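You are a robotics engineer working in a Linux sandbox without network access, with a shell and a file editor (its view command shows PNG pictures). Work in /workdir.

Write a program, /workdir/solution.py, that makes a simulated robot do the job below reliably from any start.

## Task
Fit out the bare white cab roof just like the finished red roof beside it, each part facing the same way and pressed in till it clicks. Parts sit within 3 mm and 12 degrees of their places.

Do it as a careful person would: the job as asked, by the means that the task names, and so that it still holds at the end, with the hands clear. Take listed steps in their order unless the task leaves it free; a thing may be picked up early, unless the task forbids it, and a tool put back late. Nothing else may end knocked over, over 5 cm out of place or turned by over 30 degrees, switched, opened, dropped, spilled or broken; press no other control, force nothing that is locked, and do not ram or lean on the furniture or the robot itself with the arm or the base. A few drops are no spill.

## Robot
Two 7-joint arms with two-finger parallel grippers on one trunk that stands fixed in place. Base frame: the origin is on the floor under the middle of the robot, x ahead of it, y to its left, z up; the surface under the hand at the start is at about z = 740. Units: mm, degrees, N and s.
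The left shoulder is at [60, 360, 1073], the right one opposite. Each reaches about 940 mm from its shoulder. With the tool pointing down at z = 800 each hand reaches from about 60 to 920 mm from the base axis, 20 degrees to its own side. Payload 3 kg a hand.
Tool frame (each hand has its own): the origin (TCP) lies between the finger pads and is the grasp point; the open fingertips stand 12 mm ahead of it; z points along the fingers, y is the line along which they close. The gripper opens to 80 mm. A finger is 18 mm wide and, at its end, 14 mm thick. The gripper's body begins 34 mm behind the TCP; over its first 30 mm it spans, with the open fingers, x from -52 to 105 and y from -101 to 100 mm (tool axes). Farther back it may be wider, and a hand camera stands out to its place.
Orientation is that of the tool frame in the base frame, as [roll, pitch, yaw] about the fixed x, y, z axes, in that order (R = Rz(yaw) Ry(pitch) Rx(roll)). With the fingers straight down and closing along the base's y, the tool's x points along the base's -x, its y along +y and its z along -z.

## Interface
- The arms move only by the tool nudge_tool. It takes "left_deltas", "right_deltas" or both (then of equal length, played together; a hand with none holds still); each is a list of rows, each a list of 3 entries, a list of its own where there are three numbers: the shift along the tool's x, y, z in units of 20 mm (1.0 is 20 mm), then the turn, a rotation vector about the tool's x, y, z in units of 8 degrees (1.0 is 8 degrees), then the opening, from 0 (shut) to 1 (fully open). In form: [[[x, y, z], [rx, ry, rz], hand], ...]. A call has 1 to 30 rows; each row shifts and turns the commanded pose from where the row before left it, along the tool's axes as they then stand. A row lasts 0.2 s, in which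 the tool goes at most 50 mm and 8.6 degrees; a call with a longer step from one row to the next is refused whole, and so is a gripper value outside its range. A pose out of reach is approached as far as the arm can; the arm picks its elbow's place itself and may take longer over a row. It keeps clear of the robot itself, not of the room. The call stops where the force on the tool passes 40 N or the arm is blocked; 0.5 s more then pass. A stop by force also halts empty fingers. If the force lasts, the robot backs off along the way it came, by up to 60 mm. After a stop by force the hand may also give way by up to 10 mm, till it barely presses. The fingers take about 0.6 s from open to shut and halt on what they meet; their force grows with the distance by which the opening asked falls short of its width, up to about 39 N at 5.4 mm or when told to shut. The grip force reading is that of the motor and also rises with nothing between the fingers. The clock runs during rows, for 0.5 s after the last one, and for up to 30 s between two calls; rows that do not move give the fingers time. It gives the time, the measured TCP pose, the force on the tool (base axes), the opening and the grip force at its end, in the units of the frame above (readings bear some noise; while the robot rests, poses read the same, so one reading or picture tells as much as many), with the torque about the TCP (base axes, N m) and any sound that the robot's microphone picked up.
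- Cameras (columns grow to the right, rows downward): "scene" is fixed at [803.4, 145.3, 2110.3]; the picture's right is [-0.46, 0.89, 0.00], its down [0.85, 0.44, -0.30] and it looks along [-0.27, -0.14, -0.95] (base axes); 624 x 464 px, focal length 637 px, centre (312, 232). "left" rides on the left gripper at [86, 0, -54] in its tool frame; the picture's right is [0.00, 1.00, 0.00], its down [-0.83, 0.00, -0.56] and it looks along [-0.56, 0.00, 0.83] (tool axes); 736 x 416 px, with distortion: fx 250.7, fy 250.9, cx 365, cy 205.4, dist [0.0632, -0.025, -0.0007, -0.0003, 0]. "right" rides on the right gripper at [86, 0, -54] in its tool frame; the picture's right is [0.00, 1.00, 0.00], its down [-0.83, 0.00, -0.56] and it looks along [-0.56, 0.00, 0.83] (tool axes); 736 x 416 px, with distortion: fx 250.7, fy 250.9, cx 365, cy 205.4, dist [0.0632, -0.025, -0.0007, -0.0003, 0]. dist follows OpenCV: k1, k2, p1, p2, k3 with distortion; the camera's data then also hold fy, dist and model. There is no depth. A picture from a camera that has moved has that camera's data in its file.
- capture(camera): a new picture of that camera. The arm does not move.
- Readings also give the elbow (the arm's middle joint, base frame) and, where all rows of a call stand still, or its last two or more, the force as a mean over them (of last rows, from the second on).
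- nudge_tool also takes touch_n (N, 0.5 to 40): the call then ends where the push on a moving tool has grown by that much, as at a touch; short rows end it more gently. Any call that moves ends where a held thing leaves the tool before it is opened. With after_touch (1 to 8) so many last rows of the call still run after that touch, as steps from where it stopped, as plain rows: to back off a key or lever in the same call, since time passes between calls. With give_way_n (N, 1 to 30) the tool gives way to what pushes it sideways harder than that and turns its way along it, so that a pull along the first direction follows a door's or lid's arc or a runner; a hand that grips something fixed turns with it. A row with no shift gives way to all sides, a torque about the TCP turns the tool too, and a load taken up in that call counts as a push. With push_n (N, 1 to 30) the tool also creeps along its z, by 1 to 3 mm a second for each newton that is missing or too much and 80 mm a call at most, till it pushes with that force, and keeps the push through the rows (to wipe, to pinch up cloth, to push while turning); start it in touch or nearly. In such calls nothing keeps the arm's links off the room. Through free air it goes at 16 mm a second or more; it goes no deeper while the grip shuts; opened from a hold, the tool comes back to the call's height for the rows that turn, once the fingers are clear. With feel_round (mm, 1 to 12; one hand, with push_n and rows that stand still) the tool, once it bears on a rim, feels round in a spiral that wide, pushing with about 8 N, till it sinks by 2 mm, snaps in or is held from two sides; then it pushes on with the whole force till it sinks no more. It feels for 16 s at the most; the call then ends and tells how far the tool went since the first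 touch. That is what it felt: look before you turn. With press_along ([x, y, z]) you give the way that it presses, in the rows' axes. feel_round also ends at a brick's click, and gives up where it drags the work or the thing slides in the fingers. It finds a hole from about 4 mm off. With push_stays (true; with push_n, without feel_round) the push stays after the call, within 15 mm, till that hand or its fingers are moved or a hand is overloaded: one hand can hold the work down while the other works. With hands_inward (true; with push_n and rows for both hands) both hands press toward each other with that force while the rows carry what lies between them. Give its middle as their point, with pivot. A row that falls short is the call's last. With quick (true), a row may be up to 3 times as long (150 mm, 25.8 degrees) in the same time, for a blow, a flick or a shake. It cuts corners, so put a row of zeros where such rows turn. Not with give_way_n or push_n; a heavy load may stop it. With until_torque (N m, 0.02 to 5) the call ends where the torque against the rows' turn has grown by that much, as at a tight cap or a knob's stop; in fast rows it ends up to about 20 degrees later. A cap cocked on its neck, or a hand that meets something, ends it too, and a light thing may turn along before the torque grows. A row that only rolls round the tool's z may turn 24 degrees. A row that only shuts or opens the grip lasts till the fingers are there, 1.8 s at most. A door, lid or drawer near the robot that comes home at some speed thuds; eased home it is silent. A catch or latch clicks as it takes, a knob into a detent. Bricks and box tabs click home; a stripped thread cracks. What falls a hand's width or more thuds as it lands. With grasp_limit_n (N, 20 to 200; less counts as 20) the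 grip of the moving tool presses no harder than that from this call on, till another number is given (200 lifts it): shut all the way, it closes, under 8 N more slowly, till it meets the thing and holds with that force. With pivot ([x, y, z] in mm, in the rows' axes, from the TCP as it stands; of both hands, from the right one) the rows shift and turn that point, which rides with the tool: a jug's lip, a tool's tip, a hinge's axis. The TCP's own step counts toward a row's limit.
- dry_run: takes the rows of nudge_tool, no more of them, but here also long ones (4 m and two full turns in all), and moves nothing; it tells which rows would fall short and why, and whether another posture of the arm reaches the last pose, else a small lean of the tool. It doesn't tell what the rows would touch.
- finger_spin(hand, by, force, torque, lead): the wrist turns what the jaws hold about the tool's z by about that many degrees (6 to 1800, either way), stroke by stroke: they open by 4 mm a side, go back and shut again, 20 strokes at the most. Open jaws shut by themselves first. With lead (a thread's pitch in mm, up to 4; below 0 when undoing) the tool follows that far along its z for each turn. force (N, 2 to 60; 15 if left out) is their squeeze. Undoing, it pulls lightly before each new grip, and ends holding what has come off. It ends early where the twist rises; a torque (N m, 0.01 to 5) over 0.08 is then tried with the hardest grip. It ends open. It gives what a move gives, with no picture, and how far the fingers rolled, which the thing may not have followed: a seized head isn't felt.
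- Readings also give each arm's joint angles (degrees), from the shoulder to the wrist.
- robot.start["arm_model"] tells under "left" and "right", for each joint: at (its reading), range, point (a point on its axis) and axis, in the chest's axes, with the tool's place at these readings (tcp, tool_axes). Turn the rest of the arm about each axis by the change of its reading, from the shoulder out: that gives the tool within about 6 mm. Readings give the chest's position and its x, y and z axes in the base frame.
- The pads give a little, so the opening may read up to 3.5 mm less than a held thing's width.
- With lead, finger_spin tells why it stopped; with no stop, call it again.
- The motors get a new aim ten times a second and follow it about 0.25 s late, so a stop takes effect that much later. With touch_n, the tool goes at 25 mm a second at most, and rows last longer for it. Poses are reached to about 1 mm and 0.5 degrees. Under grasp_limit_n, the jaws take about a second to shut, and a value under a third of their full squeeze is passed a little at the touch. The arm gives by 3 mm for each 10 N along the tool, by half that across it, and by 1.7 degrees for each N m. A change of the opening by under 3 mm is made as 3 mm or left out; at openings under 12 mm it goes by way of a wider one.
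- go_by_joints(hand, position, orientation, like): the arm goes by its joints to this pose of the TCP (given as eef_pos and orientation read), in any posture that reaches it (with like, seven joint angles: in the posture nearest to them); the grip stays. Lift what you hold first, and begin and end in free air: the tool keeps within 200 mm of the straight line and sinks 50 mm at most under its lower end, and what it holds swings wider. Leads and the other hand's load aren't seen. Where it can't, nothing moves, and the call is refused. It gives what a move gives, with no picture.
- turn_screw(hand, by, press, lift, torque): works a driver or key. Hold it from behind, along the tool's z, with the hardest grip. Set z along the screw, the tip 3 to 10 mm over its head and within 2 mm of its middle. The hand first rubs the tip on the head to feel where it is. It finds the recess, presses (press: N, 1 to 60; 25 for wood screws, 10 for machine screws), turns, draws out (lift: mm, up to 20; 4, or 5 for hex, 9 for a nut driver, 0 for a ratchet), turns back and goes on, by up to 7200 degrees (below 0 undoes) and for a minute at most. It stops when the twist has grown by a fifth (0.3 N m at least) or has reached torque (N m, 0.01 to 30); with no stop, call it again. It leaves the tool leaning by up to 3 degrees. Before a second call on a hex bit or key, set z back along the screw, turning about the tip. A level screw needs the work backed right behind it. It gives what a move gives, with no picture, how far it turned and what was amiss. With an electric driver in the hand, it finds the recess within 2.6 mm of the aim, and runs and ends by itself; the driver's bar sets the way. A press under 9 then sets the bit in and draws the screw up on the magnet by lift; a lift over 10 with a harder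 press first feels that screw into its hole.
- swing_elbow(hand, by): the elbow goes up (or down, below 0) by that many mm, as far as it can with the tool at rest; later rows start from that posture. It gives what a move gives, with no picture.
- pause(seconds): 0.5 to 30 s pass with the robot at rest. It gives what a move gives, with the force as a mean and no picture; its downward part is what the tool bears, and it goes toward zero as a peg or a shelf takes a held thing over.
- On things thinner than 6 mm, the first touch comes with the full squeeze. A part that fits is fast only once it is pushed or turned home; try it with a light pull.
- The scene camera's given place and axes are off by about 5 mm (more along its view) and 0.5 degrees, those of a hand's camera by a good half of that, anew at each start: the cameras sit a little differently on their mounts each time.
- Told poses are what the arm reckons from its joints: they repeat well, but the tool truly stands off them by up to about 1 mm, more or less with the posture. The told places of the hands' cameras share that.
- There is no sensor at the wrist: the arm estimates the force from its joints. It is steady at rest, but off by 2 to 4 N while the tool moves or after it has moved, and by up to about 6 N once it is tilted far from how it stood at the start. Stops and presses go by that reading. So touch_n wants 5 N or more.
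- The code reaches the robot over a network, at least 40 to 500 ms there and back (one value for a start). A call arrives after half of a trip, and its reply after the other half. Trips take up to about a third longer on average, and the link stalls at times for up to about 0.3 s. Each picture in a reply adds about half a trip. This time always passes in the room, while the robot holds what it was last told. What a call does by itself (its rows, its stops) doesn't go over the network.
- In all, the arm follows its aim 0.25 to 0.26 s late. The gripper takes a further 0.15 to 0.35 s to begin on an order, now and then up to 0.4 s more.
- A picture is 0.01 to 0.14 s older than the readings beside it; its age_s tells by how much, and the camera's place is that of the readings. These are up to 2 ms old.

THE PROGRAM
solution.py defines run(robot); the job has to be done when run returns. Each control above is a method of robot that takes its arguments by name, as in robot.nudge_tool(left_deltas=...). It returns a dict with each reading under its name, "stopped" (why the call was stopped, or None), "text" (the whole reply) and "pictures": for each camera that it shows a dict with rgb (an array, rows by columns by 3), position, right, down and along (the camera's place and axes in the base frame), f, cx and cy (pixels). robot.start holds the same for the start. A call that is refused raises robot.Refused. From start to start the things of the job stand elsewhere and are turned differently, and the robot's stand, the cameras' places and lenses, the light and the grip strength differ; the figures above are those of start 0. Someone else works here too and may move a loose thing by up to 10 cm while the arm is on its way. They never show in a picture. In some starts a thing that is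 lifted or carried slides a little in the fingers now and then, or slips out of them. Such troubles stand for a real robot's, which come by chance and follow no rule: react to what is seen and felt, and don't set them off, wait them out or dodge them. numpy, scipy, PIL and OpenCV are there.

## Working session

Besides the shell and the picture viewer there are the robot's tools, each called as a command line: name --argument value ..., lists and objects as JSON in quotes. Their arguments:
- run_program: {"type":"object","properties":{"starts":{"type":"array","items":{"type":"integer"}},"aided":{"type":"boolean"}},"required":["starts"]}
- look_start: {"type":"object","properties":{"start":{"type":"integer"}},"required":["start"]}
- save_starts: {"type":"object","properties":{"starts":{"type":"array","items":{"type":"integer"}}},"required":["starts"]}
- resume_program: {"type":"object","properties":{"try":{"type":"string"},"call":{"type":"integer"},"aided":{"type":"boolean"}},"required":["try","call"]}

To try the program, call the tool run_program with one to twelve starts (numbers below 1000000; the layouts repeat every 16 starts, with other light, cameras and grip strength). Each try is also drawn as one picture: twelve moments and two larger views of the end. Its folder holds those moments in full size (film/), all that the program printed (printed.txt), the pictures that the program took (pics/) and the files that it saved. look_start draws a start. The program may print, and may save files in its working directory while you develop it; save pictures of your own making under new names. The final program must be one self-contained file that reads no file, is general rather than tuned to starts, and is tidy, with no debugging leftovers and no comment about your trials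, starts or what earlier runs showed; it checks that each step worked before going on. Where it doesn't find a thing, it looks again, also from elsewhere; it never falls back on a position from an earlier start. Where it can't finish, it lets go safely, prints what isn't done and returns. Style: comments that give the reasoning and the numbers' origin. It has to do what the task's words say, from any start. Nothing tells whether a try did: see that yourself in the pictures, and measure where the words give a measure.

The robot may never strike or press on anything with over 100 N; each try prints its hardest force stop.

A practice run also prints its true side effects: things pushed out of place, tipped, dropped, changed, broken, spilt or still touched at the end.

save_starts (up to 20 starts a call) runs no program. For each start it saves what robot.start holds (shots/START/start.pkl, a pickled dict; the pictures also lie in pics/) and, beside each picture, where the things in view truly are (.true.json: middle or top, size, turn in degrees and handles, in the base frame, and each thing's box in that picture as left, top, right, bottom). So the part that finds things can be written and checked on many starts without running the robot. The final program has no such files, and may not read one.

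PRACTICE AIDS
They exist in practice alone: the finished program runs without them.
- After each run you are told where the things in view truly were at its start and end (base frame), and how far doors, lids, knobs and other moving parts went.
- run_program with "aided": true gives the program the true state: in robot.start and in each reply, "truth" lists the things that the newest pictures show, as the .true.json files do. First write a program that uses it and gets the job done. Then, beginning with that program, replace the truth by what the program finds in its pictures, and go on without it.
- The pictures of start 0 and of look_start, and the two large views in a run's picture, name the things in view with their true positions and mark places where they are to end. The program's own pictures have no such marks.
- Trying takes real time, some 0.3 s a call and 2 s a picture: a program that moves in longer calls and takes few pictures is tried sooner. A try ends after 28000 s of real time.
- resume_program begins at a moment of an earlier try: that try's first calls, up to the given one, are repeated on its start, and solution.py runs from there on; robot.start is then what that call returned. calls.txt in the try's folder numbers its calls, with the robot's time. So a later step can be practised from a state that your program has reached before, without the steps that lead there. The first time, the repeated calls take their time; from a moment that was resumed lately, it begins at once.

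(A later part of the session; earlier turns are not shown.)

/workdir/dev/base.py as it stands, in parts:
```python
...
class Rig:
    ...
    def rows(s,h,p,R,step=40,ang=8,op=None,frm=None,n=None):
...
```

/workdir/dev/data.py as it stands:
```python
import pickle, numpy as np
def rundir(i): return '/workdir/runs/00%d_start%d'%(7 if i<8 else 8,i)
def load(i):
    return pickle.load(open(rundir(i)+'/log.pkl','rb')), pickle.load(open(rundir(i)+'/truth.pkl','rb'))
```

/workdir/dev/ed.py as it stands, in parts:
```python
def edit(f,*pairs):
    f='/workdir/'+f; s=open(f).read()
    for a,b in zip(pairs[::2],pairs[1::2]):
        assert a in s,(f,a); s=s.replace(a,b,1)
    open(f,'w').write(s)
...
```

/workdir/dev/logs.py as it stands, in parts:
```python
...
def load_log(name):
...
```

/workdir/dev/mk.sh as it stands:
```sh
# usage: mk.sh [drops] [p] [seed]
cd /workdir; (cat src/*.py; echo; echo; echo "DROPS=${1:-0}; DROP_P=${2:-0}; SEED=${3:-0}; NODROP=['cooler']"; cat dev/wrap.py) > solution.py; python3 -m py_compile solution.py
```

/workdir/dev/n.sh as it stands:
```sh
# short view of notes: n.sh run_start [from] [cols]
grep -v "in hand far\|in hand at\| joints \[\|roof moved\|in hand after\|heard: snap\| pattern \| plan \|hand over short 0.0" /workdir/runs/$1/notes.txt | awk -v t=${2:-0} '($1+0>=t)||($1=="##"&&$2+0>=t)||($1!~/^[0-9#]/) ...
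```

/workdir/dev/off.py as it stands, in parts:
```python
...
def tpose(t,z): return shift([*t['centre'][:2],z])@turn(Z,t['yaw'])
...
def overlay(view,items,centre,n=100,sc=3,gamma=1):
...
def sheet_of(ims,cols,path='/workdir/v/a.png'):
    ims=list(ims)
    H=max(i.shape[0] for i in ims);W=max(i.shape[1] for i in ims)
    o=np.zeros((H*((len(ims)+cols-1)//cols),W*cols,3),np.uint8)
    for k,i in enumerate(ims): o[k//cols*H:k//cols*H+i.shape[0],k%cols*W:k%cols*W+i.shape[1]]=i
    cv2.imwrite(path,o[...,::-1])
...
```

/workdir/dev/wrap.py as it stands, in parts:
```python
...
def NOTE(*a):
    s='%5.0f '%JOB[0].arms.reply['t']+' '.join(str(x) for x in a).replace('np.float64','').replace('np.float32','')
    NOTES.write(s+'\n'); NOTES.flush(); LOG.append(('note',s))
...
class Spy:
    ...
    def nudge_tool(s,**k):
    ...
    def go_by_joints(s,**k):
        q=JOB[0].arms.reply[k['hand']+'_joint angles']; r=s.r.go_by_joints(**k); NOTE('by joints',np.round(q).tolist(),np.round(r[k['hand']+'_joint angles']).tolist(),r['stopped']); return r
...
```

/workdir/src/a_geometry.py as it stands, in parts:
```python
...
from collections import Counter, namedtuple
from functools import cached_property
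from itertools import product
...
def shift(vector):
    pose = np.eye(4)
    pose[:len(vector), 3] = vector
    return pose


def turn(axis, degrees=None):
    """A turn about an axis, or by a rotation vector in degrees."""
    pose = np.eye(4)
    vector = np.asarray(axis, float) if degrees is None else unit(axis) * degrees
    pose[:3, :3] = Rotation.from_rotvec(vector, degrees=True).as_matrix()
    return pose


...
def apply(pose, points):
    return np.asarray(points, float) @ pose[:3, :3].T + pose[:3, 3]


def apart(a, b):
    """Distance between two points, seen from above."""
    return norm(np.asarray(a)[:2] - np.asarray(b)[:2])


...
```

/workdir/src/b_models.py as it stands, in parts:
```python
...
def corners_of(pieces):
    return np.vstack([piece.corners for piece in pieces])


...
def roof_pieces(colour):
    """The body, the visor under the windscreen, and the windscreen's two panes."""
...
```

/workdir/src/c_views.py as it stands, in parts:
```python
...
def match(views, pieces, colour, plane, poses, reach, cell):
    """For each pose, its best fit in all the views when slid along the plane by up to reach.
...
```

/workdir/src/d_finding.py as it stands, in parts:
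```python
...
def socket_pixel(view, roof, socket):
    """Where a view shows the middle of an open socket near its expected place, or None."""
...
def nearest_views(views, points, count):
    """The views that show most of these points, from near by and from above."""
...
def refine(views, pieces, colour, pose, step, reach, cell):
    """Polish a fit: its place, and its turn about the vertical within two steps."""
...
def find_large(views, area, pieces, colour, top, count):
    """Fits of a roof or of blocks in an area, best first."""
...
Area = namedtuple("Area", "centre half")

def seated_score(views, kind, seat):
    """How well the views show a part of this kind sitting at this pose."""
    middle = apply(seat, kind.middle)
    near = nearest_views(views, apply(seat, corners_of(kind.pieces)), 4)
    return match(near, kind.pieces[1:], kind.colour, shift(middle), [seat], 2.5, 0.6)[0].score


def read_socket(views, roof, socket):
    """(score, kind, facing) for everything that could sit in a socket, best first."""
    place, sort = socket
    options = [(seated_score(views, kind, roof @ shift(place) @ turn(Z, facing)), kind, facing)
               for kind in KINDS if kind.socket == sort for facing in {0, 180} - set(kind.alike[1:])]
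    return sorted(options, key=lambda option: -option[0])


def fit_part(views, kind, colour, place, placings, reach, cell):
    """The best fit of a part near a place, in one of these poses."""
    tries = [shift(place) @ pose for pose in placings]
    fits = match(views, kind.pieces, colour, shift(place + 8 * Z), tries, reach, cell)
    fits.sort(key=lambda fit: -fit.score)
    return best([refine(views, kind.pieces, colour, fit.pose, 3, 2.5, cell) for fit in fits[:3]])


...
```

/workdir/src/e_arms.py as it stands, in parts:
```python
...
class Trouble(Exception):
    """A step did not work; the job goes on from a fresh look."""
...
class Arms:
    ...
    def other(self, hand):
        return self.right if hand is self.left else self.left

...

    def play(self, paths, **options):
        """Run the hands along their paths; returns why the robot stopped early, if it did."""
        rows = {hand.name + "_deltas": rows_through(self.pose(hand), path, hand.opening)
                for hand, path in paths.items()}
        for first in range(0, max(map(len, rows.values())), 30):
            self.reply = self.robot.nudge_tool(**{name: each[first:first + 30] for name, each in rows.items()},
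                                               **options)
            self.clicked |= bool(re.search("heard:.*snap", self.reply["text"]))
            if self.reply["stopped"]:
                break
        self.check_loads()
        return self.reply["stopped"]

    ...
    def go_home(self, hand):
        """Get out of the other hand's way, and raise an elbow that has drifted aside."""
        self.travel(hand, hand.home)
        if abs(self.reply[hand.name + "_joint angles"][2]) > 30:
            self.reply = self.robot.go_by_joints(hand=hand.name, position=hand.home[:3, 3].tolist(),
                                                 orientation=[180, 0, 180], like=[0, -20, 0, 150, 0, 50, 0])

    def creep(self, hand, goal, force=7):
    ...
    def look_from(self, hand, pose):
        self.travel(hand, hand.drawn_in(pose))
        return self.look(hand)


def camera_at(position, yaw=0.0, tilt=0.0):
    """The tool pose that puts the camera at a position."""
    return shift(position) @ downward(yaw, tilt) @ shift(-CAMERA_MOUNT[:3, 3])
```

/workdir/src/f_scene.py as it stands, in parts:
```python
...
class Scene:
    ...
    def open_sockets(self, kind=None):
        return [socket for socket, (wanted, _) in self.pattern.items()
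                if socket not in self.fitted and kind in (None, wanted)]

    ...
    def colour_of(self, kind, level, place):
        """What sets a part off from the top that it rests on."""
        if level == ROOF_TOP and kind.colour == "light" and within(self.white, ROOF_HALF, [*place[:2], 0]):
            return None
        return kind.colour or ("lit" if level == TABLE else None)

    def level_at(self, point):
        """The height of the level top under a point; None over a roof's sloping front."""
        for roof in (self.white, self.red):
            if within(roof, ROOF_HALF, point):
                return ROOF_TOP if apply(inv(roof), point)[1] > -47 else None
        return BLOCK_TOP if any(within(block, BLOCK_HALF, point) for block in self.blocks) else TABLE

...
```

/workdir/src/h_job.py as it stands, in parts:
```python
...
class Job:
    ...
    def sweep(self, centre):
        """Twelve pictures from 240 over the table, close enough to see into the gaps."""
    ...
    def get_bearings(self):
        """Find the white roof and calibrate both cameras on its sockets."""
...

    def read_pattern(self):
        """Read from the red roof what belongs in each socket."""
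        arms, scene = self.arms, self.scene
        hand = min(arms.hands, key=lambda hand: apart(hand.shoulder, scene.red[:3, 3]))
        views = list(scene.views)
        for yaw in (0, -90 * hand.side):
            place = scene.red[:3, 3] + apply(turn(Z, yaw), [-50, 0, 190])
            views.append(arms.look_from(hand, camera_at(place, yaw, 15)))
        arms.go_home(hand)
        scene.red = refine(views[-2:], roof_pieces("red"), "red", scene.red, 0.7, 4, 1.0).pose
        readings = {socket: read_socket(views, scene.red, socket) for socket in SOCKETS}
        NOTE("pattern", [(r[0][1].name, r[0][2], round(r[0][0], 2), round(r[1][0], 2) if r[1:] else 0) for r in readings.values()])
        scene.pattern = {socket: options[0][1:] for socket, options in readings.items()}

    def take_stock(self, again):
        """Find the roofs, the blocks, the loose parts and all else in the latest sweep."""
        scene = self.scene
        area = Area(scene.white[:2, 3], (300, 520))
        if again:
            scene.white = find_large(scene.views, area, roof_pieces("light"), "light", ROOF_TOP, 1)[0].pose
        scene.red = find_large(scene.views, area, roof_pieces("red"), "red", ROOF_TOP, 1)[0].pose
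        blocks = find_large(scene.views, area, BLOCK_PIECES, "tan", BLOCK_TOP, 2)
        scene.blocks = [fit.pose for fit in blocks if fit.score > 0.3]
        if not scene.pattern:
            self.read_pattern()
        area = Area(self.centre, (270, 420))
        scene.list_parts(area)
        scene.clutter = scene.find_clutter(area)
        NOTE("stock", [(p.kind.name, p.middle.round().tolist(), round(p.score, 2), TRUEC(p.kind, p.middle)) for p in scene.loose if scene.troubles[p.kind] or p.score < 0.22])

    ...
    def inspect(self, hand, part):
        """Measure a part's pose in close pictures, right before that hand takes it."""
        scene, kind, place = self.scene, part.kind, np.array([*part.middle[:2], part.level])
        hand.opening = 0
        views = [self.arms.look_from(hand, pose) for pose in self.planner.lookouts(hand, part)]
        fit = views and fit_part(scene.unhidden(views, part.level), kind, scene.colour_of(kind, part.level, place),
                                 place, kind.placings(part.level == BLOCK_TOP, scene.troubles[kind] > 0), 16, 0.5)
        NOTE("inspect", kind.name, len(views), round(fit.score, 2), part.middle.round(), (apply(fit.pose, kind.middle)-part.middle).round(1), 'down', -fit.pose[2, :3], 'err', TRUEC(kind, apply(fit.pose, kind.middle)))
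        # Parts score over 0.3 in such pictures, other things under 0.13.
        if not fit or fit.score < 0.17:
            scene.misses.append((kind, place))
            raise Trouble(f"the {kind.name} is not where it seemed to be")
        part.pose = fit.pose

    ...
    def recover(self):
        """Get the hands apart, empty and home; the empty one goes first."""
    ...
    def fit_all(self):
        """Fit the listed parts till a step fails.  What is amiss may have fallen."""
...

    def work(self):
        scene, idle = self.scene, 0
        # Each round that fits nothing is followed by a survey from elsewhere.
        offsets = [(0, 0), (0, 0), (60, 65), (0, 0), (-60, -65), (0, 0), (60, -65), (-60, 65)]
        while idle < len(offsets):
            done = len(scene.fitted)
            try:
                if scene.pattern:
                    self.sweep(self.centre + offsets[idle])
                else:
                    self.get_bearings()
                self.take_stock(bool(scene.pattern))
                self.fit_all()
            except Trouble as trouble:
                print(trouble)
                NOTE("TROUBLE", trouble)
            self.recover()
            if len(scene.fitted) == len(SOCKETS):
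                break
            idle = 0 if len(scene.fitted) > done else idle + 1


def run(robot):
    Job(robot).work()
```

```bash
cd /workdir; cat dev/ed.py; cat > /tmp/e.py <<'EOF'
exec(open('dev/ed.py').read())
s=open('src/d_finding.py').read()
a=s.index('def seated_score'); b=s.index('def fit_part')
open('src/d_finding.py','w').write(s[:a]+s[b:])
edit('src/f_scene.py', '''    def level_at(self, point):''', '''    def read_socket(self, views, roof, socket):
        """(kind, facing) of the part that best explains what the views show in a socket."""
        place, sort = socket

        def score(option):
            kind, seat = option[0], roof @ shift(place) @ turn(Z, option[1])
            near = nearest_views(views, apply(seat, corners_of(kind.pieces)), 4)
            return match(near, kind.pieces[1:], self.colour_of(kind, ROOF_TOP, seat[:3, 3]),
                         shift(apply(seat, kind.middle)), [seat], 2.5, 0.6)[0].score

        NOTE("socket", place, sorted([(round(float(score((kind, facing))), 2), kind.name, facing) for kind in KINDS if kind.socket == sort for facing in {0, 180} - set(kind.alike[1:])], reverse=True)[:2])
        return max([(kind, facing) for kind in KINDS if kind.socket == sort
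                    for facing in {0, 180} - set(kind.alike[1:])], key=score)

    def level_at(self, point):''')
s=open('src/h_job.py').read()
a=s.index('    def read_pattern'); b=s.index('    def take_stock')
s=s[:a]+'''    def views_of(self, roof):
        """Two close pictures of a roof, at a right angle to each other."""
        arms = self.arms
        hand = min(arms.hands, key=lambda hand: apart(hand.shoulder, roof[:3, 3]))
        arms.go_home(arms.other(hand))
        hand.opening = 0
        views = [arms.look_from(hand, camera_at(roof[:3, 3] + apply(turn(Z, yaw), [-50, 0, 190]), yaw, 15))
                 for yaw in (0, -90 * hand.side)]
        arms.go_home(hand)
        return views

    def read_pattern(self):
        """Read from the red roof what belongs in each socket."""
        scene = self.scene
        views = self.views_of(scene.red)
        scene.red = refine(views, roof_pieces("red"), "red", scene.red, 0.7, 4, 1.0).pose
        scene.pattern = {socket: scene.read_socket(scene.views + views, scene.red, socket) for socket in SOCKETS}

    def check_roof(self):
        """Compare the white roof with the pattern.  A socket that shows empty is to be done again."""
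        scene = self.scene
        views = self.views_of(scene.white)
        fit = find_large(views, Area(scene.white[:2, 3], 240), roof_pieces("light"), "light", ROOF_TOP, 1)[0]
        NOTE("check roof", round(fit.score, 2), (inv(scene.white) @ fit.pose)[:2, 3].round(1))
        scene.white = fit.pose
        for socket, (kind, facing) in scene.pattern.items():
            if all(socket_pixel(view, scene.white, socket) is not None for view in views):
                scene.fitted.discard(socket)
            elif scene.read_socket(views, scene.white, socket) != (kind, facing):
                print(f"The {kind.name} at {socket[0][:2]} does not look like the one on the red roof.")

'''+s[b:]
a=s.index('    def work(self)')
s=s[:a]+'''    def work(self):
        scene, idle = self.scene, 0
        # Each round that fits nothing is followed by a survey from elsewhere.
        offsets = [(0, 0), (0, 0), (60, 65), (0, 0), (-60, -65), (0, 0), (60, -65), (-60, 65)]
        while idle < len(offsets) and len(scene.fitted) < len(SOCKETS):
            done = len(scene.fitted)
            try:
                if scene.pattern:
                    self.sweep(self.centre + offsets[idle])
                else:
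                    self.get_bearings()
                self.take_stock(bool(scene.pattern))
                self.fit_all()
                if not scene.open_sockets():
                    self.check_roof()
            except Trouble as trouble:
                print(trouble)
                NOTE("TROUBLE", trouble)
            self.recover()
            idle = 0 if len(scene.fitted) > done else idle + 1
        missing = [scene.pattern[socket][0].name for socket in scene.open_sockets()] if scene.pattern else ["any part"]
        print("Not fitted: " + ", ".join(missing) if missing else "All parts have clicked in.")


def run(robot):
    Job(robot).work()
'''
open('src/h_job.py','w').write(s)
edit('src/h_job.py','''        NOTE("inspect", kind.name''','''        if fit: NOTE("inspect", kind.name''',
'''        if not fit or fit.score < 0.17:
''','''        if not fit or fit.score < 0.17 or scene.level_at(apply(fit.pose, kind.middle)) != part.level:
''')
edit('src/e_arms.py','''    def play(self, paths, **options):''','''    def call(self, control, **arguments):
        try:
            self.reply = control(**arguments)
        except self.robot.Refused as refusal:
            raise Trouble(f"a move was refused: {refusal}") from refusal

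    def play(self, paths, **options):''',
'''            self.reply = self.robot.nudge_tool(**{name: each[first:first + 30] for name, each in rows.items()},
                                               **options)
''','''            self.call(self.robot.nudge_tool, **options,
                      **{name: each[first:first + 30] for name, each in rows.items()})
''',
'''            self.reply = self.robot.go_by_joints(hand=hand.name, position=hand.home[:3, 3].tolist(),
                                                 orientation=[180, 0, 180], like=[0, -20, 0, 150, 0, 50, 0])
''','''            with suppress(Trouble):  # if that is refused, the arm works on as it stands
                self.call(self.robot.go_by_joints, hand=hand.name, position=hand.home[:3, 3].tolist(),
                          orientation=[180, 0, 180], like=[0, -20, 0, 150, 0, 50, 0])
''')
edit('src/a_geometry.py','from functools import','from contextlib import suppress\nfrom functools import')
EOF
python3 /tmp/e.py; grep -n "read_socket\|seated_score" src/*.py dev/off.py; cat dev/off.py | head -40; bash dev/mk.sh; python3 -m pyflakes solution.py 2>&1 | head
```

```text
def edit(f,*pairs):
    f='/workdir/'+f; s=open(f).read()
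    for a,b in zip(pairs[::2],pairs[1::2]):
        assert a in s,(f,a); s=s.replace(a,b,1)
    open(f,'w').write(s)
def between(f,start,end,new):
    f='/workdir/'+f; s=open(f).read(); a=s.index(start); b=s.index(end,a) if end else len(s)
    open(f,'w').write(s[:a]+new+s[b:])
src/f_scene.py:61:    def read_socket(self, views, roof, socket):
src/h_job.py:70:        scene.pattern = {socket: scene.read_socket(scene.views + views, scene.red, socket) for socket in SOCKETS}
src/h_job.py:82:            elif scene.read_socket(views, scene.white, socket) != (kind, facing):
import glob,sys,pickle,time
for f in sorted(glob.glob('/workdir/src/*.py')): exec(compile(open(f).read(),f,'exec'))
exec(open('/workdir/dev/data.py').read())
np.set_printoptions(precision=2, suppress=True, linewidth=200)
class FakeHand:
    def __init__(s,name): s.name=name; s.mount=CAMERA_MOUNT.copy()
def mkviews(l,hands=None):
    hands=hands or {h:FakeHand(h) for h in('left','right')}; out=[]
    for tag,h,pic,rd,_ in l:
        if h=='scene': continue
        v=View(pic,hands[h],read_pose(rd,h),rd[h+'_gripper_width']); v.tag=tag; out.append(v)
    return hands,out
def tpose(t,z): return shift([*t['centre'][:2],z])@turn(Z,t['yaw'])
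def named(T,n): return [t for t in T if n in t['name']]
def overlay(view,items,centre,n=100,sc=3,gamma=1):
    o=np.round(view.project(np.array(centre,float))-n/2).astype(int)
    im=cv2.warpAffine(view.rgb,np.float32([[1,0,-o[0]],[0,1,-o[1]]]),(n,n))
    im=cv2.resize((255*(im/255.)**gamma).astype(np.uint8),None,fx=sc,fy=sc,interpolation=cv2.INTER_CUBIC)
    for pieces,pose in items:
        for pc in moved(pieces,pose):
            uv=(view.project(pc.corners)-o+.5)*sc-.5
            cv2.polylines(im,[(cv2.convexHull(uv.astype(np.float32))*16).astype(np.int32)],True,(0,255,0),1,cv2.LINE_AA,4)
    return im
def sheet_of(ims,cols,path='/workdir/v/a.png'):
    ims=list(ims)
    H=max(i.shape[0] for i in ims);W=max(i.shape[1] for i in ims)
    o=np.zeros((H*((len(ims)+cols-1)//cols),W*cols,3),np.uint8)
    for k,i in enumerate(ims): o[k//cols*H:k//cols*H+i.shape[0],k%cols*W:k%cols*W+i.shape[1]]=i
    cv2.imwrite(path,o[...,::-1])
def calibrated(i):
    l,T=load(i); hands,V=mkviews(l); c=pickle.load(open('/workdir/dev/cal.pkl','rb'))[i]
    hands['left'].mount,hands['right'].mount=c[:2]
    return T,V,c[2][0]

KN={k.name:k for k in KINDS}
def scene_of(i):
    T,V,roof=calibrated(i); S=Scene(); S.views=[v for v in V if v.tag=='survey']; S.white=roof
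    d=pickle.load(open('/workdir/dev/scene%d.pkl'%i,'rb'))
    S.red,S.blocks=d['red'],d['blocks']; S.pattern={s:(KN[k],f) for s,(k,f) in d['pattern'].items()}
    S.loose=[Part(KN[k],*r) for k,*r in d['loose']]; S.clutter=d['clutter']
python3.13: No module named pyflakes
```

run_program --starts '[5,8,12,15]' --aided true

```text
start 5: the program ran to its end; ended at 1127 s after 552 calls; force stops 0; side effects: none; picture: runs/015_start5/film.png
truly, at the start (base frame, mm): bare cab roof middle [521.0, 80.0, 760.0], turned 88.0 degrees; spot lamp middle [379.0, 203.0, 746.0], turned 58.0 degrees; spot lamp middle [606.0, 344.0, 746.0], turned -44.0 degrees; spot lamp middle [591.0, 295.0, 746.0], turned 136.0 degrees; spot lamp middle [407.0, 262.0, 746.0], turned -104.0 degrees; long air horn middle [593.0, -183.0, 747.0], turned 78.0 degrees; short air horn middle [472.0, -188.0, 747.0], turned 142.0 degrees; beacon middle [528.0, 322.0, 748.0], turned -180.0 degrees; beacon middle [358.0, 281.0, 748.0], turned 174.0 degrees; roof cooler middle [398.0, -115.0, 751.0], turned -178.0 degrees; aerial middle [545.0, -100.0, 793.0], turned -88.0 degrees; finished cab roof middle [492.0, 425.0, 799.0], turned -90.0 degrees; lamp block middle [495.0, 258.0, 749.0], turned -90.0 degrees; horn block middle [504.0, -73.0, 749.0], turned -88.0 degrees; loading ramp middle [670.0, 377.0, 746.0], turned -90.0 degrees; spare floor panel middle [695.0, 150.0, 744.0], turned -90.0 degrees
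truly, at the end (base frame, mm): bare cab roof middle [519.0, 79.0, 760.0], turned 88.0 degrees; spot lamp middle [551.0, 27.0, 787.0], turned 88.0 degrees; spot lamp middle [553.0, 95.0, 787.0], turned 89.0 degrees; spot lamp middle [552.0, 61.0, 787.0], turned 89.0 degrees; spot lamp middle [554.0, 129.0, 787.0], turned 88.0 degrees; long air horn middle [501.0, 29.0, 785.0], turned 88.0 degrees; short air horn middle [496.0, 131.0, 785.0], turned 88.0 degrees; beacon middle [445.0, 14.0, 787.0], turned 134.0 degrees; beacon middle [449.0, 150.0, 787.0], turned 163.0 degrees; roof cooler middle [497.0, 80.0, 784.0], turned -92.0 degrees; aerial middle [448.0, 99.0, 815.0], turned -76.0 degrees; finished cab roof middle [492.0, 425.0, 799.0], turned -90.0 degrees; lamp block middle [495.0, 259.0, 749.0], turned -90.0 degrees; spare wheel middle [670.0, -545.0, 751.0], turned -90.0 degrees; loading ramp middle [670.0, 377.0, 746.0], turned -90.0 degrees; model skip middle [680.0, -295.0, 763.0], turned 0.0 degrees
The yellow lamp at (-51, -34.5) does not look like the one on the red roof.
The yellow lamp at (51, -34.5) does not look like the one on the red roof.
All parts have clicked in.
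fitted 10 t 1126 cpu 161

start 8: the program ran to its end; ended at 975 s after 521 calls; force stops 1, the hardest at 40 N; side effects: none; picture: runs/015_start8/film.png
truly, at the start (base frame, mm): bare cab roof middle [448.0, 90.0, 760.0], turned -90.0 degrees; spot lamp middle [542.0, 221.0, 746.0], turned 125.0 degrees; spot lamp middle [331.0, -29.0, 746.0], turned 8.0 degrees; spot lamp middle [494.0, 202.0, 746.0], turned 79.0 degrees; spot lamp middle [558.0, -6.0, 746.0], turned 21.0 degrees; long air horn middle [504.0, -168.0, 747.0], turned -111.0 degrees; short air horn middle [462.0, -24.0, 747.0], turned -157.0 degrees; beacon middle [416.0, 329.0, 748.0], turned 85.0 degrees; beacon middle [358.0, 277.0, 748.0], turned -173.0 degrees; roof cooler middle [434.0, -195.0, 751.0], turned -126.0 degrees; aerial middle [485.0, -115.0, 793.0], turned -90.0 degrees; loading ramp middle [620.0, 377.0, 746.0], turned -90.0 degrees; finished cab roof middle [455.0, 428.0, 799.0], turned -88.0 degrees; stray screw middle [564.0, 243.0, 742.0], turned -111.0 degrees; model skip middle [630.0, -295.0, 763.0], turned 0.0 degrees; lamp block middle [445.0, 258.0, 749.0], turned -90.0 degrees
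truly, at the end (base frame, mm): bare cab roof middle [446.0, 89.0, 760.0], turned -90.0 degrees; spot lamp middle [411.0, 139.0, 787.0], turned -89.0 degrees; spot lamp middle [412.0, 105.0, 787.0], turned -89.0 degrees; spot lamp middle [412.0, 71.0, 787.0], turned -90.0 degrees; spot lamp middle [412.0, 37.0, 787.0], turned -89.0 degrees; long air horn middle [461.0, 140.0, 785.0], turned -90.0 degrees; short air horn middle [470.0, 38.0, 785.0], turned -89.0 degrees; beacon middle [517.0, 157.0, 787.0], turned 46.0 degrees; beacon middle [518.0, 21.0, 787.0], turned -165.0 degrees; roof cooler middle [467.0, 89.0, 784.0], turned -90.0 degrees; aerial middle [517.0, 72.0, 815.0], turned -89.0 degrees; finished cab roof middle [455.0, 428.0, 799.0], turned -88.0 degrees; spare wheel middle [620.0, -545.0, 751.0], turned -90.0 degrees; loading ramp middle [620.0, 377.0, 746.0], turned -90.0 degrees; lamp block middle [445.0, 258.0, 749.0], turned -90.0 degrees; model timber middle [685.0, -438.0, 747.0], turned -85.0 degrees
All parts have clicked in.
fitted 10 t 975 cpu 149

start 12: the program ran to its end; ended at 872 s after 462 calls; force stops 0; side effects: none; picture: runs/015_start12/film.png
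truly, at the start (base frame, mm): bare cab roof middle [663.0, 39.0, 760.0], turned -89.0 degrees; spot lamp middle [757.0, 240.0, 746.0], turned -162.0 degrees; spot lamp middle [552.0, -172.0, 746.0], turned 150.0 degrees; spot lamp middle [739.0, 172.0, 746.0], turned 58.0 degrees; spot lamp middle [543.0, 127.0, 746.0], turned -81.0 degrees; long air horn middle [609.0, -234.0, 747.0], turned -75.0 degrees; short air horn middle [729.0, -127.0, 761.0], turned -12.0 degrees; beacon middle [508.0, 3.0, 748.0], turned 151.0 degrees; beacon middle [678.0, 259.0, 748.0], turned -171.0 degrees; roof cooler middle [681.0, -286.0, 751.0], turned 126.0 degrees; aerial middle [718.0, -169.0, 793.0], turned -102.0 degrees; finished cab roof middle [649.0, 372.0, 799.0], turned -98.0 degrees; lamp block middle [629.0, 207.0, 749.0], turned -98.0 degrees; horn block middle [685.0, -133.0, 749.0], turned -102.0 degrees; loading ramp middle [820.0, 327.0, 746.0], turned -90.0 degrees; stray screw middle [782.0, -407.0, 742.0], turned -106.0 degrees
truly, at the end (base frame, mm): bare cab roof middle [659.0, 38.0, 760.0], turned -89.0 degrees; spot lamp middle [624.0, 89.0, 787.0], turned -90.0 degrees; spot lamp middle [625.0, 55.0, 787.0], turned -88.0 degrees; spot lamp middle [626.0, 21.0, 787.0], turned -88.0 degrees; spot lamp middle [626.0, -13.0, 787.0], turned -89.0 degrees; long air horn middle [674.0, 90.0, 785.0], turned -89.0 degrees; short air horn middle [684.0, -12.0, 785.0], turned -89.0 degrees; beacon middle [729.0, 108.0, 787.0], turned 31.0 degrees; beacon middle [732.0, -28.0, 787.0], turned 168.0 degrees; roof cooler middle [681.0, 39.0, 784.0], turned 91.0 degrees; aerial middle [731.0, 23.0, 815.0], turned -57.0 degrees; finished cab roof middle [649.0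, 372.0, 799.0], turned -98.0 degrees; lamp block middle [629.0, 207.0, 749.0], turned -98.0 degrees; near cab door middle [525.0, -895.0, 899.0], turned to 0.0 degrees (shut 0.0, open 80.0)
truly, parts that move: near cab door turns from 0 (shut) to 80 (open) degrees: 0 at the start, 0 to 0 on the way, 0 at the end
the long horn is not where it seemed to be
All parts have clicked in.
fitted 10 t 872 cpu 129

start 15: the program ran to its end; ended at 1009 s after 467 calls; force stops 0; side effects: none; picture: runs/015_start15/film.png
truly, at the start (base frame, mm): bare cab roof middle [409.0, 2.0, 760.0], turned -92.0 degrees; spot lamp middle [535.0, 140.0, 746.0], turned 4.0 degrees; spot lamp middle [332.0, 181.0, 746.0], turned 27.0 degrees; spot lamp middle [328.0, 129.0, 746.0], turned 157.0 degrees; spot lamp middle [344.0, -145.0, 746.0], turned -8.0 degrees; long air horn middle [316.0, -211.0, 747.0], turned -128.0 degrees; short air horn middle [555.0, 37.0, 747.0], turned -165.0 degrees; beacon middle [410.0, 227.0, 748.0], turned 27.0 degrees; beacon middle [491.0, 213.0, 748.0], turned 103.0 degrees; roof cooler middle [476.0, -307.0, 751.0], turned -78.0 degrees; aerial middle [488.0, -201.0, 793.0], turned -82.0 degrees; loading ramp middle [620.0, 277.0, 746.0], turned -90.0 degrees; stray screw middle [564.0, 143.0, 742.0], turned -111.0 degrees; model skip middle [630.0, -395.0, 763.0], turned 0.0 degrees; yellow duster middle [722.0, -244.0, 740.0], its own corners [[623.0, -140.0, 741.0], [617.0, -338.0, 741.0], [816.0, -344.0, 742.0], [822.0, -147.0, 741.0]], 100% lying open; plywood bracket blank middle [725.0, 205.0, 742.0], turned -103.0 degrees
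truly, at the end (base frame, mm): bare cab roof middle [408.0, 1.0, 760.0], turned -92.0 degrees; spot lamp middle [376.0, 53.0, 787.0], turned -92.0 degrees; spot lamp middle [373.0, -15.0, 787.0], turned -92.0 degrees; spot lamp middle [375.0, 19.0, 787.0], turned -92.0 degrees; spot lamp middle [372.0, -48.0, 787.0], turned -92.0 degrees; long air horn middle [426.0, 52.0, 785.0], turned -92.0 degrees; short air horn middle [430.0, -51.0, 785.0], turned -92.0 degrees; beacon middle [482.0, 66.0, 787.0], turned 76.0 degrees; beacon middle [477.0, -70.0, 787.0], turned -138.0 degrees; roof cooler middle [429.0, 0.0, 784.0], turned -92.0 degrees; aerial middle [479.0, -19.0, 815.0], turned -81.0 degrees; finished cab roof middle [442.0, 332.0, 799.0], turned -93.0 degrees; model skip middle [630.0, -395.0, 763.0], turned 0.0 degrees; spare wheel middle [620.0, -645.0, 751.0], turned -90.0 degrees; model timber middle [685.0, -538.0, 747.0], turned -85.0 degrees; loading ramp middle [620.0, 277.0, 746.0], turned -90.0 degrees
All parts have clicked in.
fitted 10 t 1009 cpu 165
```

```bash
cd /workdir; for s in 5 8 12 15; do echo == $s; grep "socket (" runs/015_start$s/notes.txt | sed 's/ socket//; s/  */ /g' | cut -c1-110 | awk '{ if (NR<=4 || (NR>10 && NR<=16)) print }'; grep "check roof" runs/015_start$s/notes.txt; done
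```

```text
== 5
 84 (-51, -34.5, 0) [(0.5, 'yellow lamp', 0), (0.18, 'yellow lamp', 180)]
 84 (-17, -34.5, 0) [(0.45, 'black lamp', 0), (0.02, 'black lamp', 180)]
 84 (17, -34.5, 0) [(0.43, 'black lamp', 0), (-0.0, 'black lamp', 180)]
 84 (51, -34.5, 0) [(0.32, 'yellow lamp', 0), (0.04, 'yellow lamp', 180)]
 1126 (-51, -34.5, 0) [(0.19, 'yellow lamp', 180), (0.18, 'yellow lamp', 0)]
 1126 (-17, -34.5, 0) [(0.37, 'black lamp', 0), (0.27, 'black lamp', 180)]
 1126 (17, -34.5, 0) [(0.42, 'black lamp', 0), (0.23, 'black lamp', 180)]
 1126 (51, -34.5, 0) [(0.27, 'yellow lamp', 180), (0.2, 'yellow lamp', 0)]
 1126 (-51, 33.4, 0) [(0.21, 'long horn', 0), (-0.01, 'short horn', 0)]
 1126 (51, 33.4, 0) [(-0.04, 'short horn', 0), (-0.25, 'long horn', 0)]
 1126 check roof 0.5 [-0.1  0.8]
== 8
 77 (-51, -34.5, 0) [(0.46, 'yellow lamp', 0), (0.07, 'yellow lamp', 180)]
 77 (-17, -34.5, 0) [(0.58, 'black lamp', 0), (0.1, 'black lamp', 180)]
 77 (17, -34.5, 0) [(0.55, 'black lamp', 0), (0.05, 'black lamp', 180)]
 77 (51, -34.5, 0) [(0.43, 'yellow lamp', 0), (-0.0, 'yellow lamp', 180)]
 975 (-51, -34.5, 0) [(0.17, 'yellow lamp', 0), (0.06, 'yellow lamp', 180)]
 975 (-17, -34.5, 0) [(0.5, 'black lamp', 0), (0.14, 'black lamp', 180)]
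 975 (17, -34.5, 0) [(0.52, 'black lamp', 0), (0.16, 'black lamp', 180)]
 975 (51, -34.5, 0) [(0.24, 'yellow lamp', 0), (0.02, 'yellow lamp', 180)]
 975 (-51, 33.4, 0) [(0.23, 'long horn', 0), (0.07, 'short horn', 0)]
 975 (51, 33.4, 0) [(0.41, 'short horn', 0), (0.1, 'long horn', 0)]
  975 check roof 0.39 [ 0.6 -0.7]
== 12
 80 (-51, -34.5, 0) [(0.48, 'yellow lamp', 0), (0.21, 'yellow lamp', 180)]
 80 (-17, -34.5, 0) [(0.57, 'black lamp', 0), (0.09, 'black lamp', 180)]
 80 (17, -34.5, 0) [(0.54, 'black lamp', 0), (0.07, 'black lamp', 180)]
 80 (51, -34.5, 0) [(0.43, 'yellow lamp', 0), (0.09, 'yellow lamp', 180)]
 872 (-51, -34.5, 0) [(0.19, 'yellow lamp', 0), (0.1, 'yellow lamp', 180)]
 872 (-17, -34.5, 0) [(0.38, 'black lamp', 0), (0.07, 'black lamp', 180)]
 872 (17, -34.5, 0) [(0.42, 'black lamp', 0), (0.12, 'black lamp', 180)]
 872 (51, -34.5, 0) [(0.34, 'yellow lamp', 0), (0.1, 'yellow lamp', 180)]
 872 (-51, 33.4, 0) [(0.1, 'long horn', 0), (-0.04, 'short horn', 0)]
 872 (51, 33.4, 0) [(0.36, 'short horn', 0), (0.1, 'long horn', 0)]
  872 check roof 0.39 [-0.1  0.1]
== 15
 90 (-51, -34.5, 0) [(0.44, 'yellow lamp', 0), (0.36, 'yellow lamp', 180)]
 90 (-17, -34.5, 0) [(0.56, 'black lamp', 0), (0.23, 'black lamp', 180)]
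 90 (17, -34.5, 0) [(0.54, 'black lamp', 0), (0.23, 'black lamp', 180)]
 90 (51, -34.5, 0) [(0.42, 'yellow lamp', 0), (0.01, 'yellow lamp', 180)]
 1009 (-51, -34.5, 0) [(0.22, 'yellow lamp', 0), (0.06, 'yellow lamp', 180)]
 1009 (-17, -34.5, 0) [(0.52, 'black lamp', 0), (0.23, 'black lamp', 180)]
 1009 (17, -34.5, 0) [(0.54, 'black lamp', 0), (0.19, 'black lamp', 180)]
 1009 (51, -34.5, 0) [(0.24, 'yellow lamp', 0), (0.13, 'yellow lamp', 180)]
 1009 (-51, 33.4, 0) [(0.31, 'long horn', 0), (0.09, 'short horn', 0)]
 1009 (51, 33.4, 0) [(0.24, 'short horn', 0), (0.08, 'long horn', 0)]
 1009 check roof 0.46 [-0.6 -0.4]
```

```bash
cd /workdir; bash dev/n.sh 015_start8 0 150 | grep -v "socket ("
```

```text
 77 stock []
 117 inspect short horn 2 0.4 [462. -24. 747.] [-0.2 -1. 0. ] down [-1. -0. -0.] err [0.4 0.5 0. ]
 133 pick short horn left short 0.0 width 25.3/26.2 room 3.5
 153 inspect short horn 2 0.38 [487. 258. 765.] [-1. 0.4 0. ] down [-1. -0. -0.] err [-0.4 0.4 0. ]
 163 pick short horn left short 0.0 width 3.2/4.0 room 4.0
 198 in hand hover [ 0.8 -0.1 2. ] tilt 1 yaw -90.0 w 12.2
 205 press short horn [0.5 0.5 8.1] [ 2.1 0.3 -0.5] True : w 12.2
 230 inspect black lamp 2 0.48 [494. 201. 746.] [0.1 0.4 0. ] down [-0. -1. -0.] err [-0.4 1.1 -0.5]
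 249 pick black lamp left short 0.0 width 28.2/30.2 room 3.3
 268 inspect black lamp 2 0.52 [487. 258. 764.] [-0.8 0.6 0. ] down [-0. -1. -0.] err [-0.5 0.2 -0.5]
 278 pick black lamp left short 0.0 width 6.1/7.0 room 4.0
 314 in hand hover [ 1.2 -0.1 1.3] tilt 1 yaw -90.0 w 12.2
 318 press black lamp [-0.1 0.9 7.9] [1.1 1.2 1. ] True : w 12.2
 341 inspect yellow lamp 2 0.57 [558. -7. 746.] [-0.1 -0.8 0. ] down [-0. -1. -0.] err [ 0.2 1.7 -0.5]
 357 pick yellow lamp left short 0.0 width 16.3/17.8 room 3.7
 377 inspect yellow lamp 2 0.57 [487. 258. 764.] [0.6 0.2 0. ] down [-0. -1. -0.] err [-0.9 0.6 -0.5]
 389 pick yellow lamp left short 0.0 width 6.1/7.0 room 4.0
 421 in hand hover [ 0.9 -0.2 0.2] tilt 2 yaw -89.0 w 12.5
 425 press yellow lamp [0.7 0.4 1.4] [ 1.1 0.9 -2.6] True w 12.2
 447 inspect yellow lamp 2 0.5 [542. 220. 746.] [-0.2 -0.6 0. ] down [-0. -1. -0.] err [ 0.4 1.5 -0.5]
 464 pick yellow lamp left short 0.0 width 16.3/18.0 room 3.6
 483 inspect yellow lamp 2 0.6 [487. 258. 764.] [0.5 0.7 0. ] down [-0. -1. -0.] err [ 0.2 1.1 -0.5]
 493 pick yellow lamp left short 0.0 width 6.1/7.0 room 4.0
 525 in hand hover [ 0.2 -0.3 1.5] tilt 2 yaw -90.0 w 12.2
 528 press yellow lamp [0.6 0.1 2.3] [ 0.6 1. -0.7] True w 12.5
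 548 inspect black lamp 2 0.39 [331. -28. 746.] [-0.3 -1.6 0. ] down [-0. -1. -0.] err [ 0.2 0.9 -0.5]
 561 pick black lamp left short 0.0 width 6.1/7.0 room 4.0
 595 in hand hover [ 0.3 -0.6 -0.2] tilt 2 yaw -90.0 w 12.5
 ## 599 stopped in row 4 (right hand): the force on the tool passed its limit at 40 N (the readings are from after the stop); the commanded pose is no
 599 press black lamp [0.1 0. 0.7] [ 0.4 0.4 -2.5] True : the force on the tool passed w 12.2
 626 inspect beacon 2 0.53 [358. 276. 748.] [ 0. -0. 0.] down [ 1. -0. 0.1] err [0.2 1.1 0.2]
 650 pick beacon left short 0.0 width 29.8/31.2 room 3.7
 671 inspect beacon 2 0.62 [487. 258. 766.] [0. 0.1 0. ] down [ 1. -0. 0.1] err [-0.4 1.7 0.2]
 684 pick beacon left short 0.0 width 4.2/5.0 room 4.0
 711 in hand hover [ 0.3 -0.4 2.8] tilt 1 yaw -166.0 w 12.5
 714 press beacon [0.5 0.2 3.6] [ 0.8 1.1 -1.5] True w 12.8
 742 inspect beacon 2 0.52 [416. 328. 748.] [ 0.6 -0.2 0. ] down [ 1. -0. 0.1] err [-0.6 1.1 0.2]
 764 pick beacon left short 0.0 width 23.4/24.9 room 2.5
 782 inspect beacon 2 0.68 [487. 258. 766.] [1.1 0.2 0. ] down [ 1. -0. 0.1] err [-0.4 1.6 0.2]
 792 pick beacon left short 0.0 width 4.2/5.0 room 4.0
 821 in hand hover [-0.1 0.2 2.3] tilt 1 yaw 45.0 w 12.5
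 824 press beacon [0.4 0.3 3.2] [ 0.4 1.4 -1.5] True w 12.8
 838 inspect long horn 2 0.3 [ 504. -168. 747.] [-0.2 0.1 0. ] down [-1. -0. -0.] err [-0.3 0.2 0. ]
 849 pick long horn right short 0.0 width 3.2/4.0 room 4.0
 878 in hand hover [0.2 1.6 1.5] tilt 2 yaw -90.0 w 12.2
 881 press long horn [ 0.5 -0.4 2.2] [ 1.1 0.2 -0.6] True w 12.2
 897 inspect cooler 2 0.71 [ 434. -195. 752.] [-0.1 0.3 0. ] down [-0. -0. -1.] err [-0.3 0.2 -0.5]
 908 pick cooler right short 0.0 width 47.4/48.0 room 4.0
 916 in hand hover [-0.7 0.3 0.1] tilt 1 yaw -90.0 w 47.4
 924 press cooler [-0.5 0.9 6.4] [-0.5 -0.4 -0.1] True : w 47.4
 936 inspect aerial 2 0.31 [ 485. -115. 793.] [-0.2 0.9 0. ] down [-0. -0. -1.] err [ 0. -0.5 0. ]
 947 pick aerial right short 0.0 width 1.3/2.4 room 4.0
 954 in hand hover [0.7 0.4 0.7] tilt 0 yaw -89.0 w 1.3
 958 press aerial [0.1 0.7 1.7] [ 0.7 1.7 -1. ] True w 1.3
 975 check roof 0.39 [ 0.6 -0.7]
```

View /workdir/runs/015_start5/film.png

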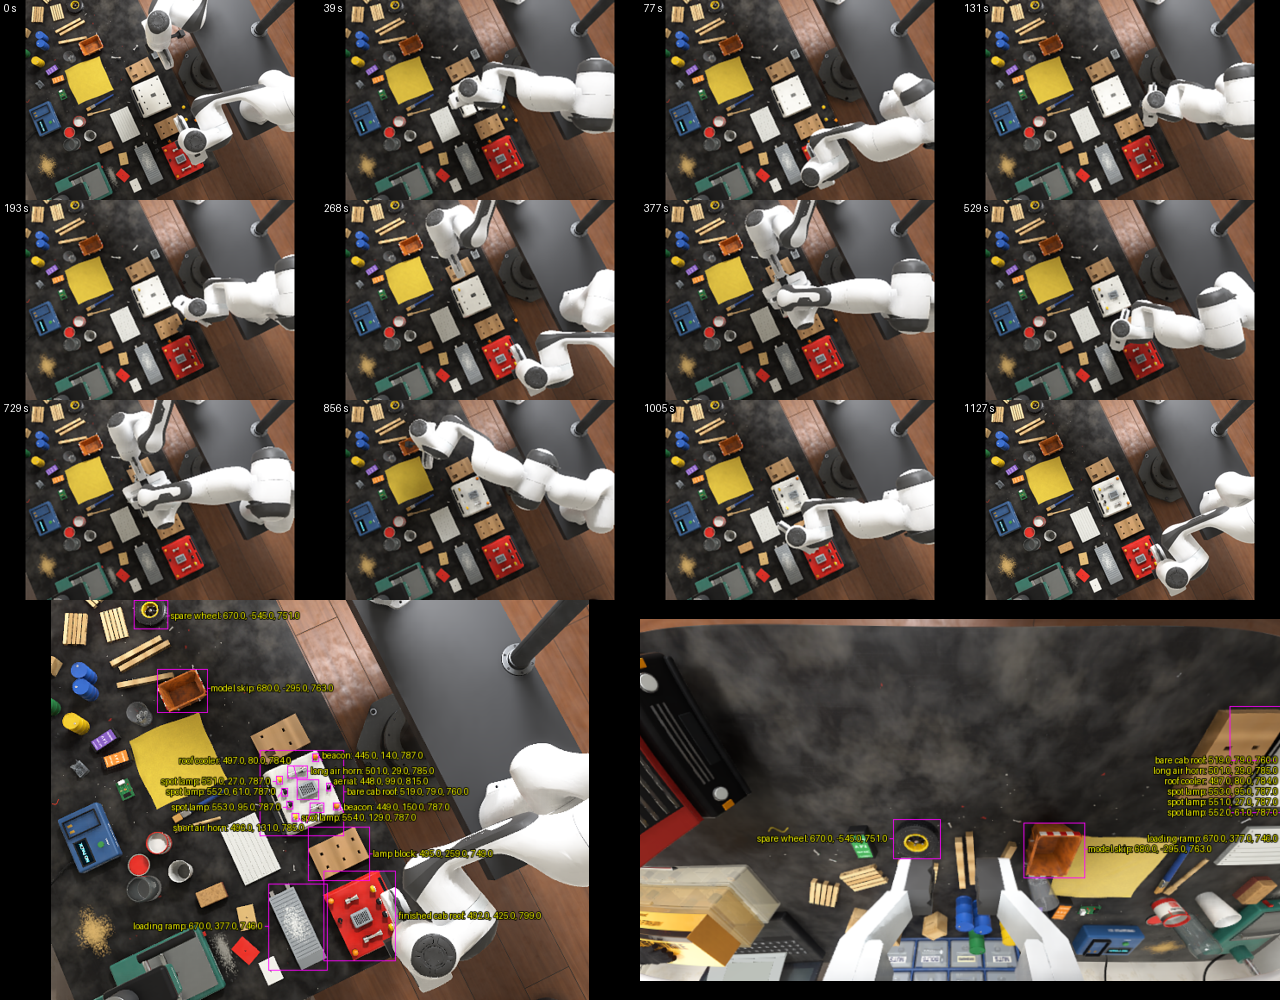

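```bash
cd /workdir; cat dev/logs.py; cat > dev/p27.py <<'EOF'
exec(open('/workdir/dev/off.py').read()); exec(open('/workdir/dev/logs.py').read())
def NOTE(*a): pass
ims=[]
for name,t0,t1,key,z in (('015_start15',70,91,'finished',780),('015_start5',1100,1130,'bare',780)):
    V=load_log(name); vs=[v for v in V if t0<v.t<t1][-2:]
    T=[t for v in V if v.t<t1 for t in (v.truth or []) if t['name'].startswith(key)][-1]
    print(T)
    roof=tpose(T,z)
    for s in (SOCKETS[0],SOCKETS[3]):
        for v in vs:
            seat=roof@shift(s[0])
            ims.append(overlay(v,[],apply(seat,(0,0,10)),60,5))
sheet_of(ims,4)
EOF
python3 dev/p27.py
```

```text
exec(open('/workdir/dev/off.py').read())
def load_log(name):
    L=pickle.load(open('/workdir/runs/%s/log.pkl'%name,'rb')); out=[]; note=''
    hands={h:FakeHand(h) for h in('left','right')}
    for e in L:
        if e[0]=='pic':
            _,cam,pic,tool,width,mount,truth,t=e; pic=dict(pic); pic['rgb']=cv2.imdecode(pic['rgb'],1)
            hands[cam].mount=mount
            v=View(pic,hands[cam],tool,width); v.truth=truth or []; v.t=t; v.note=note; v.cam=cam; out.append(v)
        elif e[0]=='note': note=e[1]
    return out,LTraceback (most recent call last):
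  File "/workdir/dev/p27.py", line 5, in <module>
    V=load_log(name); vs=[v for v in V if t0<v.t<t1][-2:]
                                             ^^^
AttributeError: 'list' object has no attribute 't'
```

View /workdir/v/a.png

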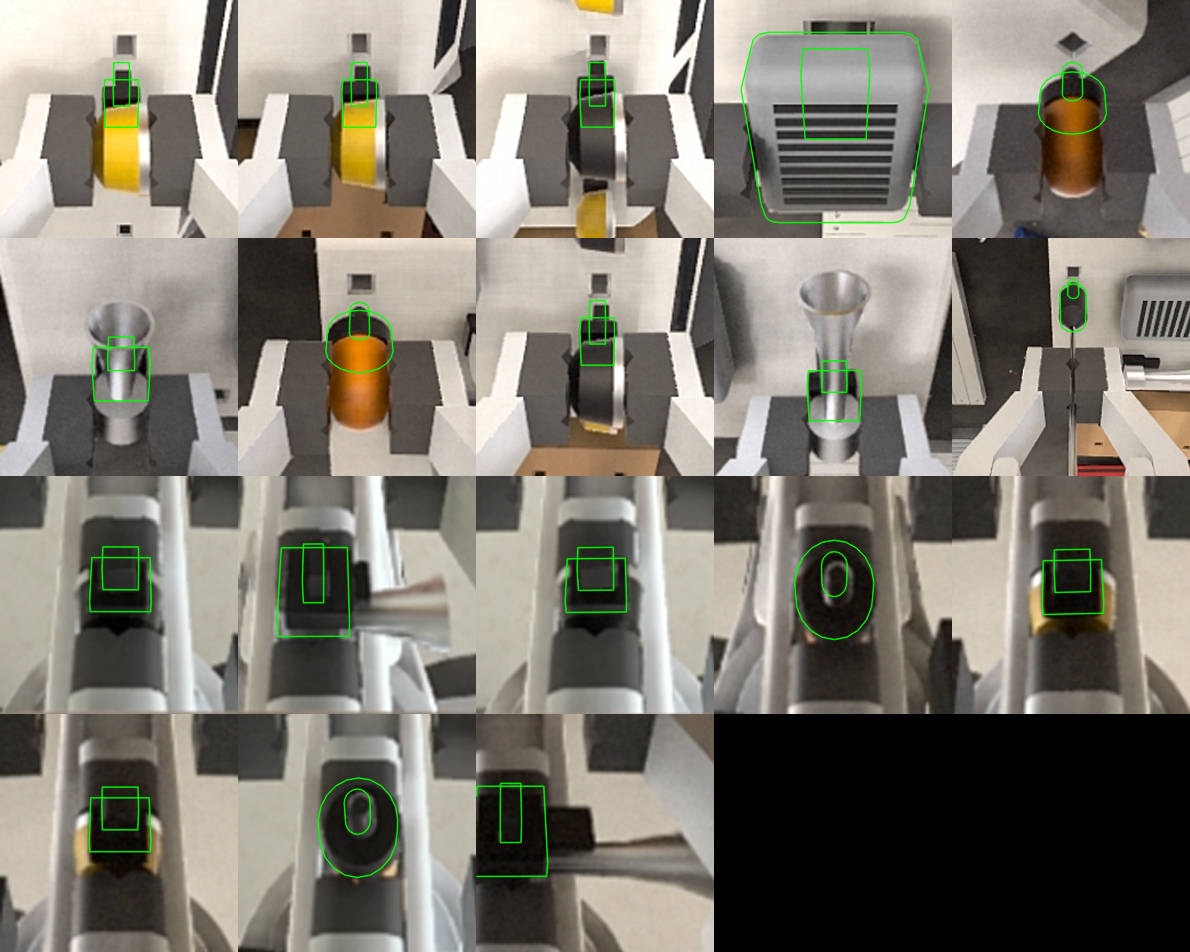

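```bash
cd /workdir; sed -i 's/V=load_log(name);/V,_=load_log(name);/' dev/p27.py; python3 dev/p27.py | cut -c1-120
```

```text
{'name': 'finished cab roof', 'centre': [442.0, 332.0, 799.0], 'size': [177.0, 167.0, 118.0], 'yaw': -93.0, 'tilt': 0, '
{'name': 'bare cab roof', 'centre': [519.0, 79.0, 760.0], 'size': [177.0, 167.0, 40.0], 'yaw': 88.0, 'tilt': 0, 'foot_to
```

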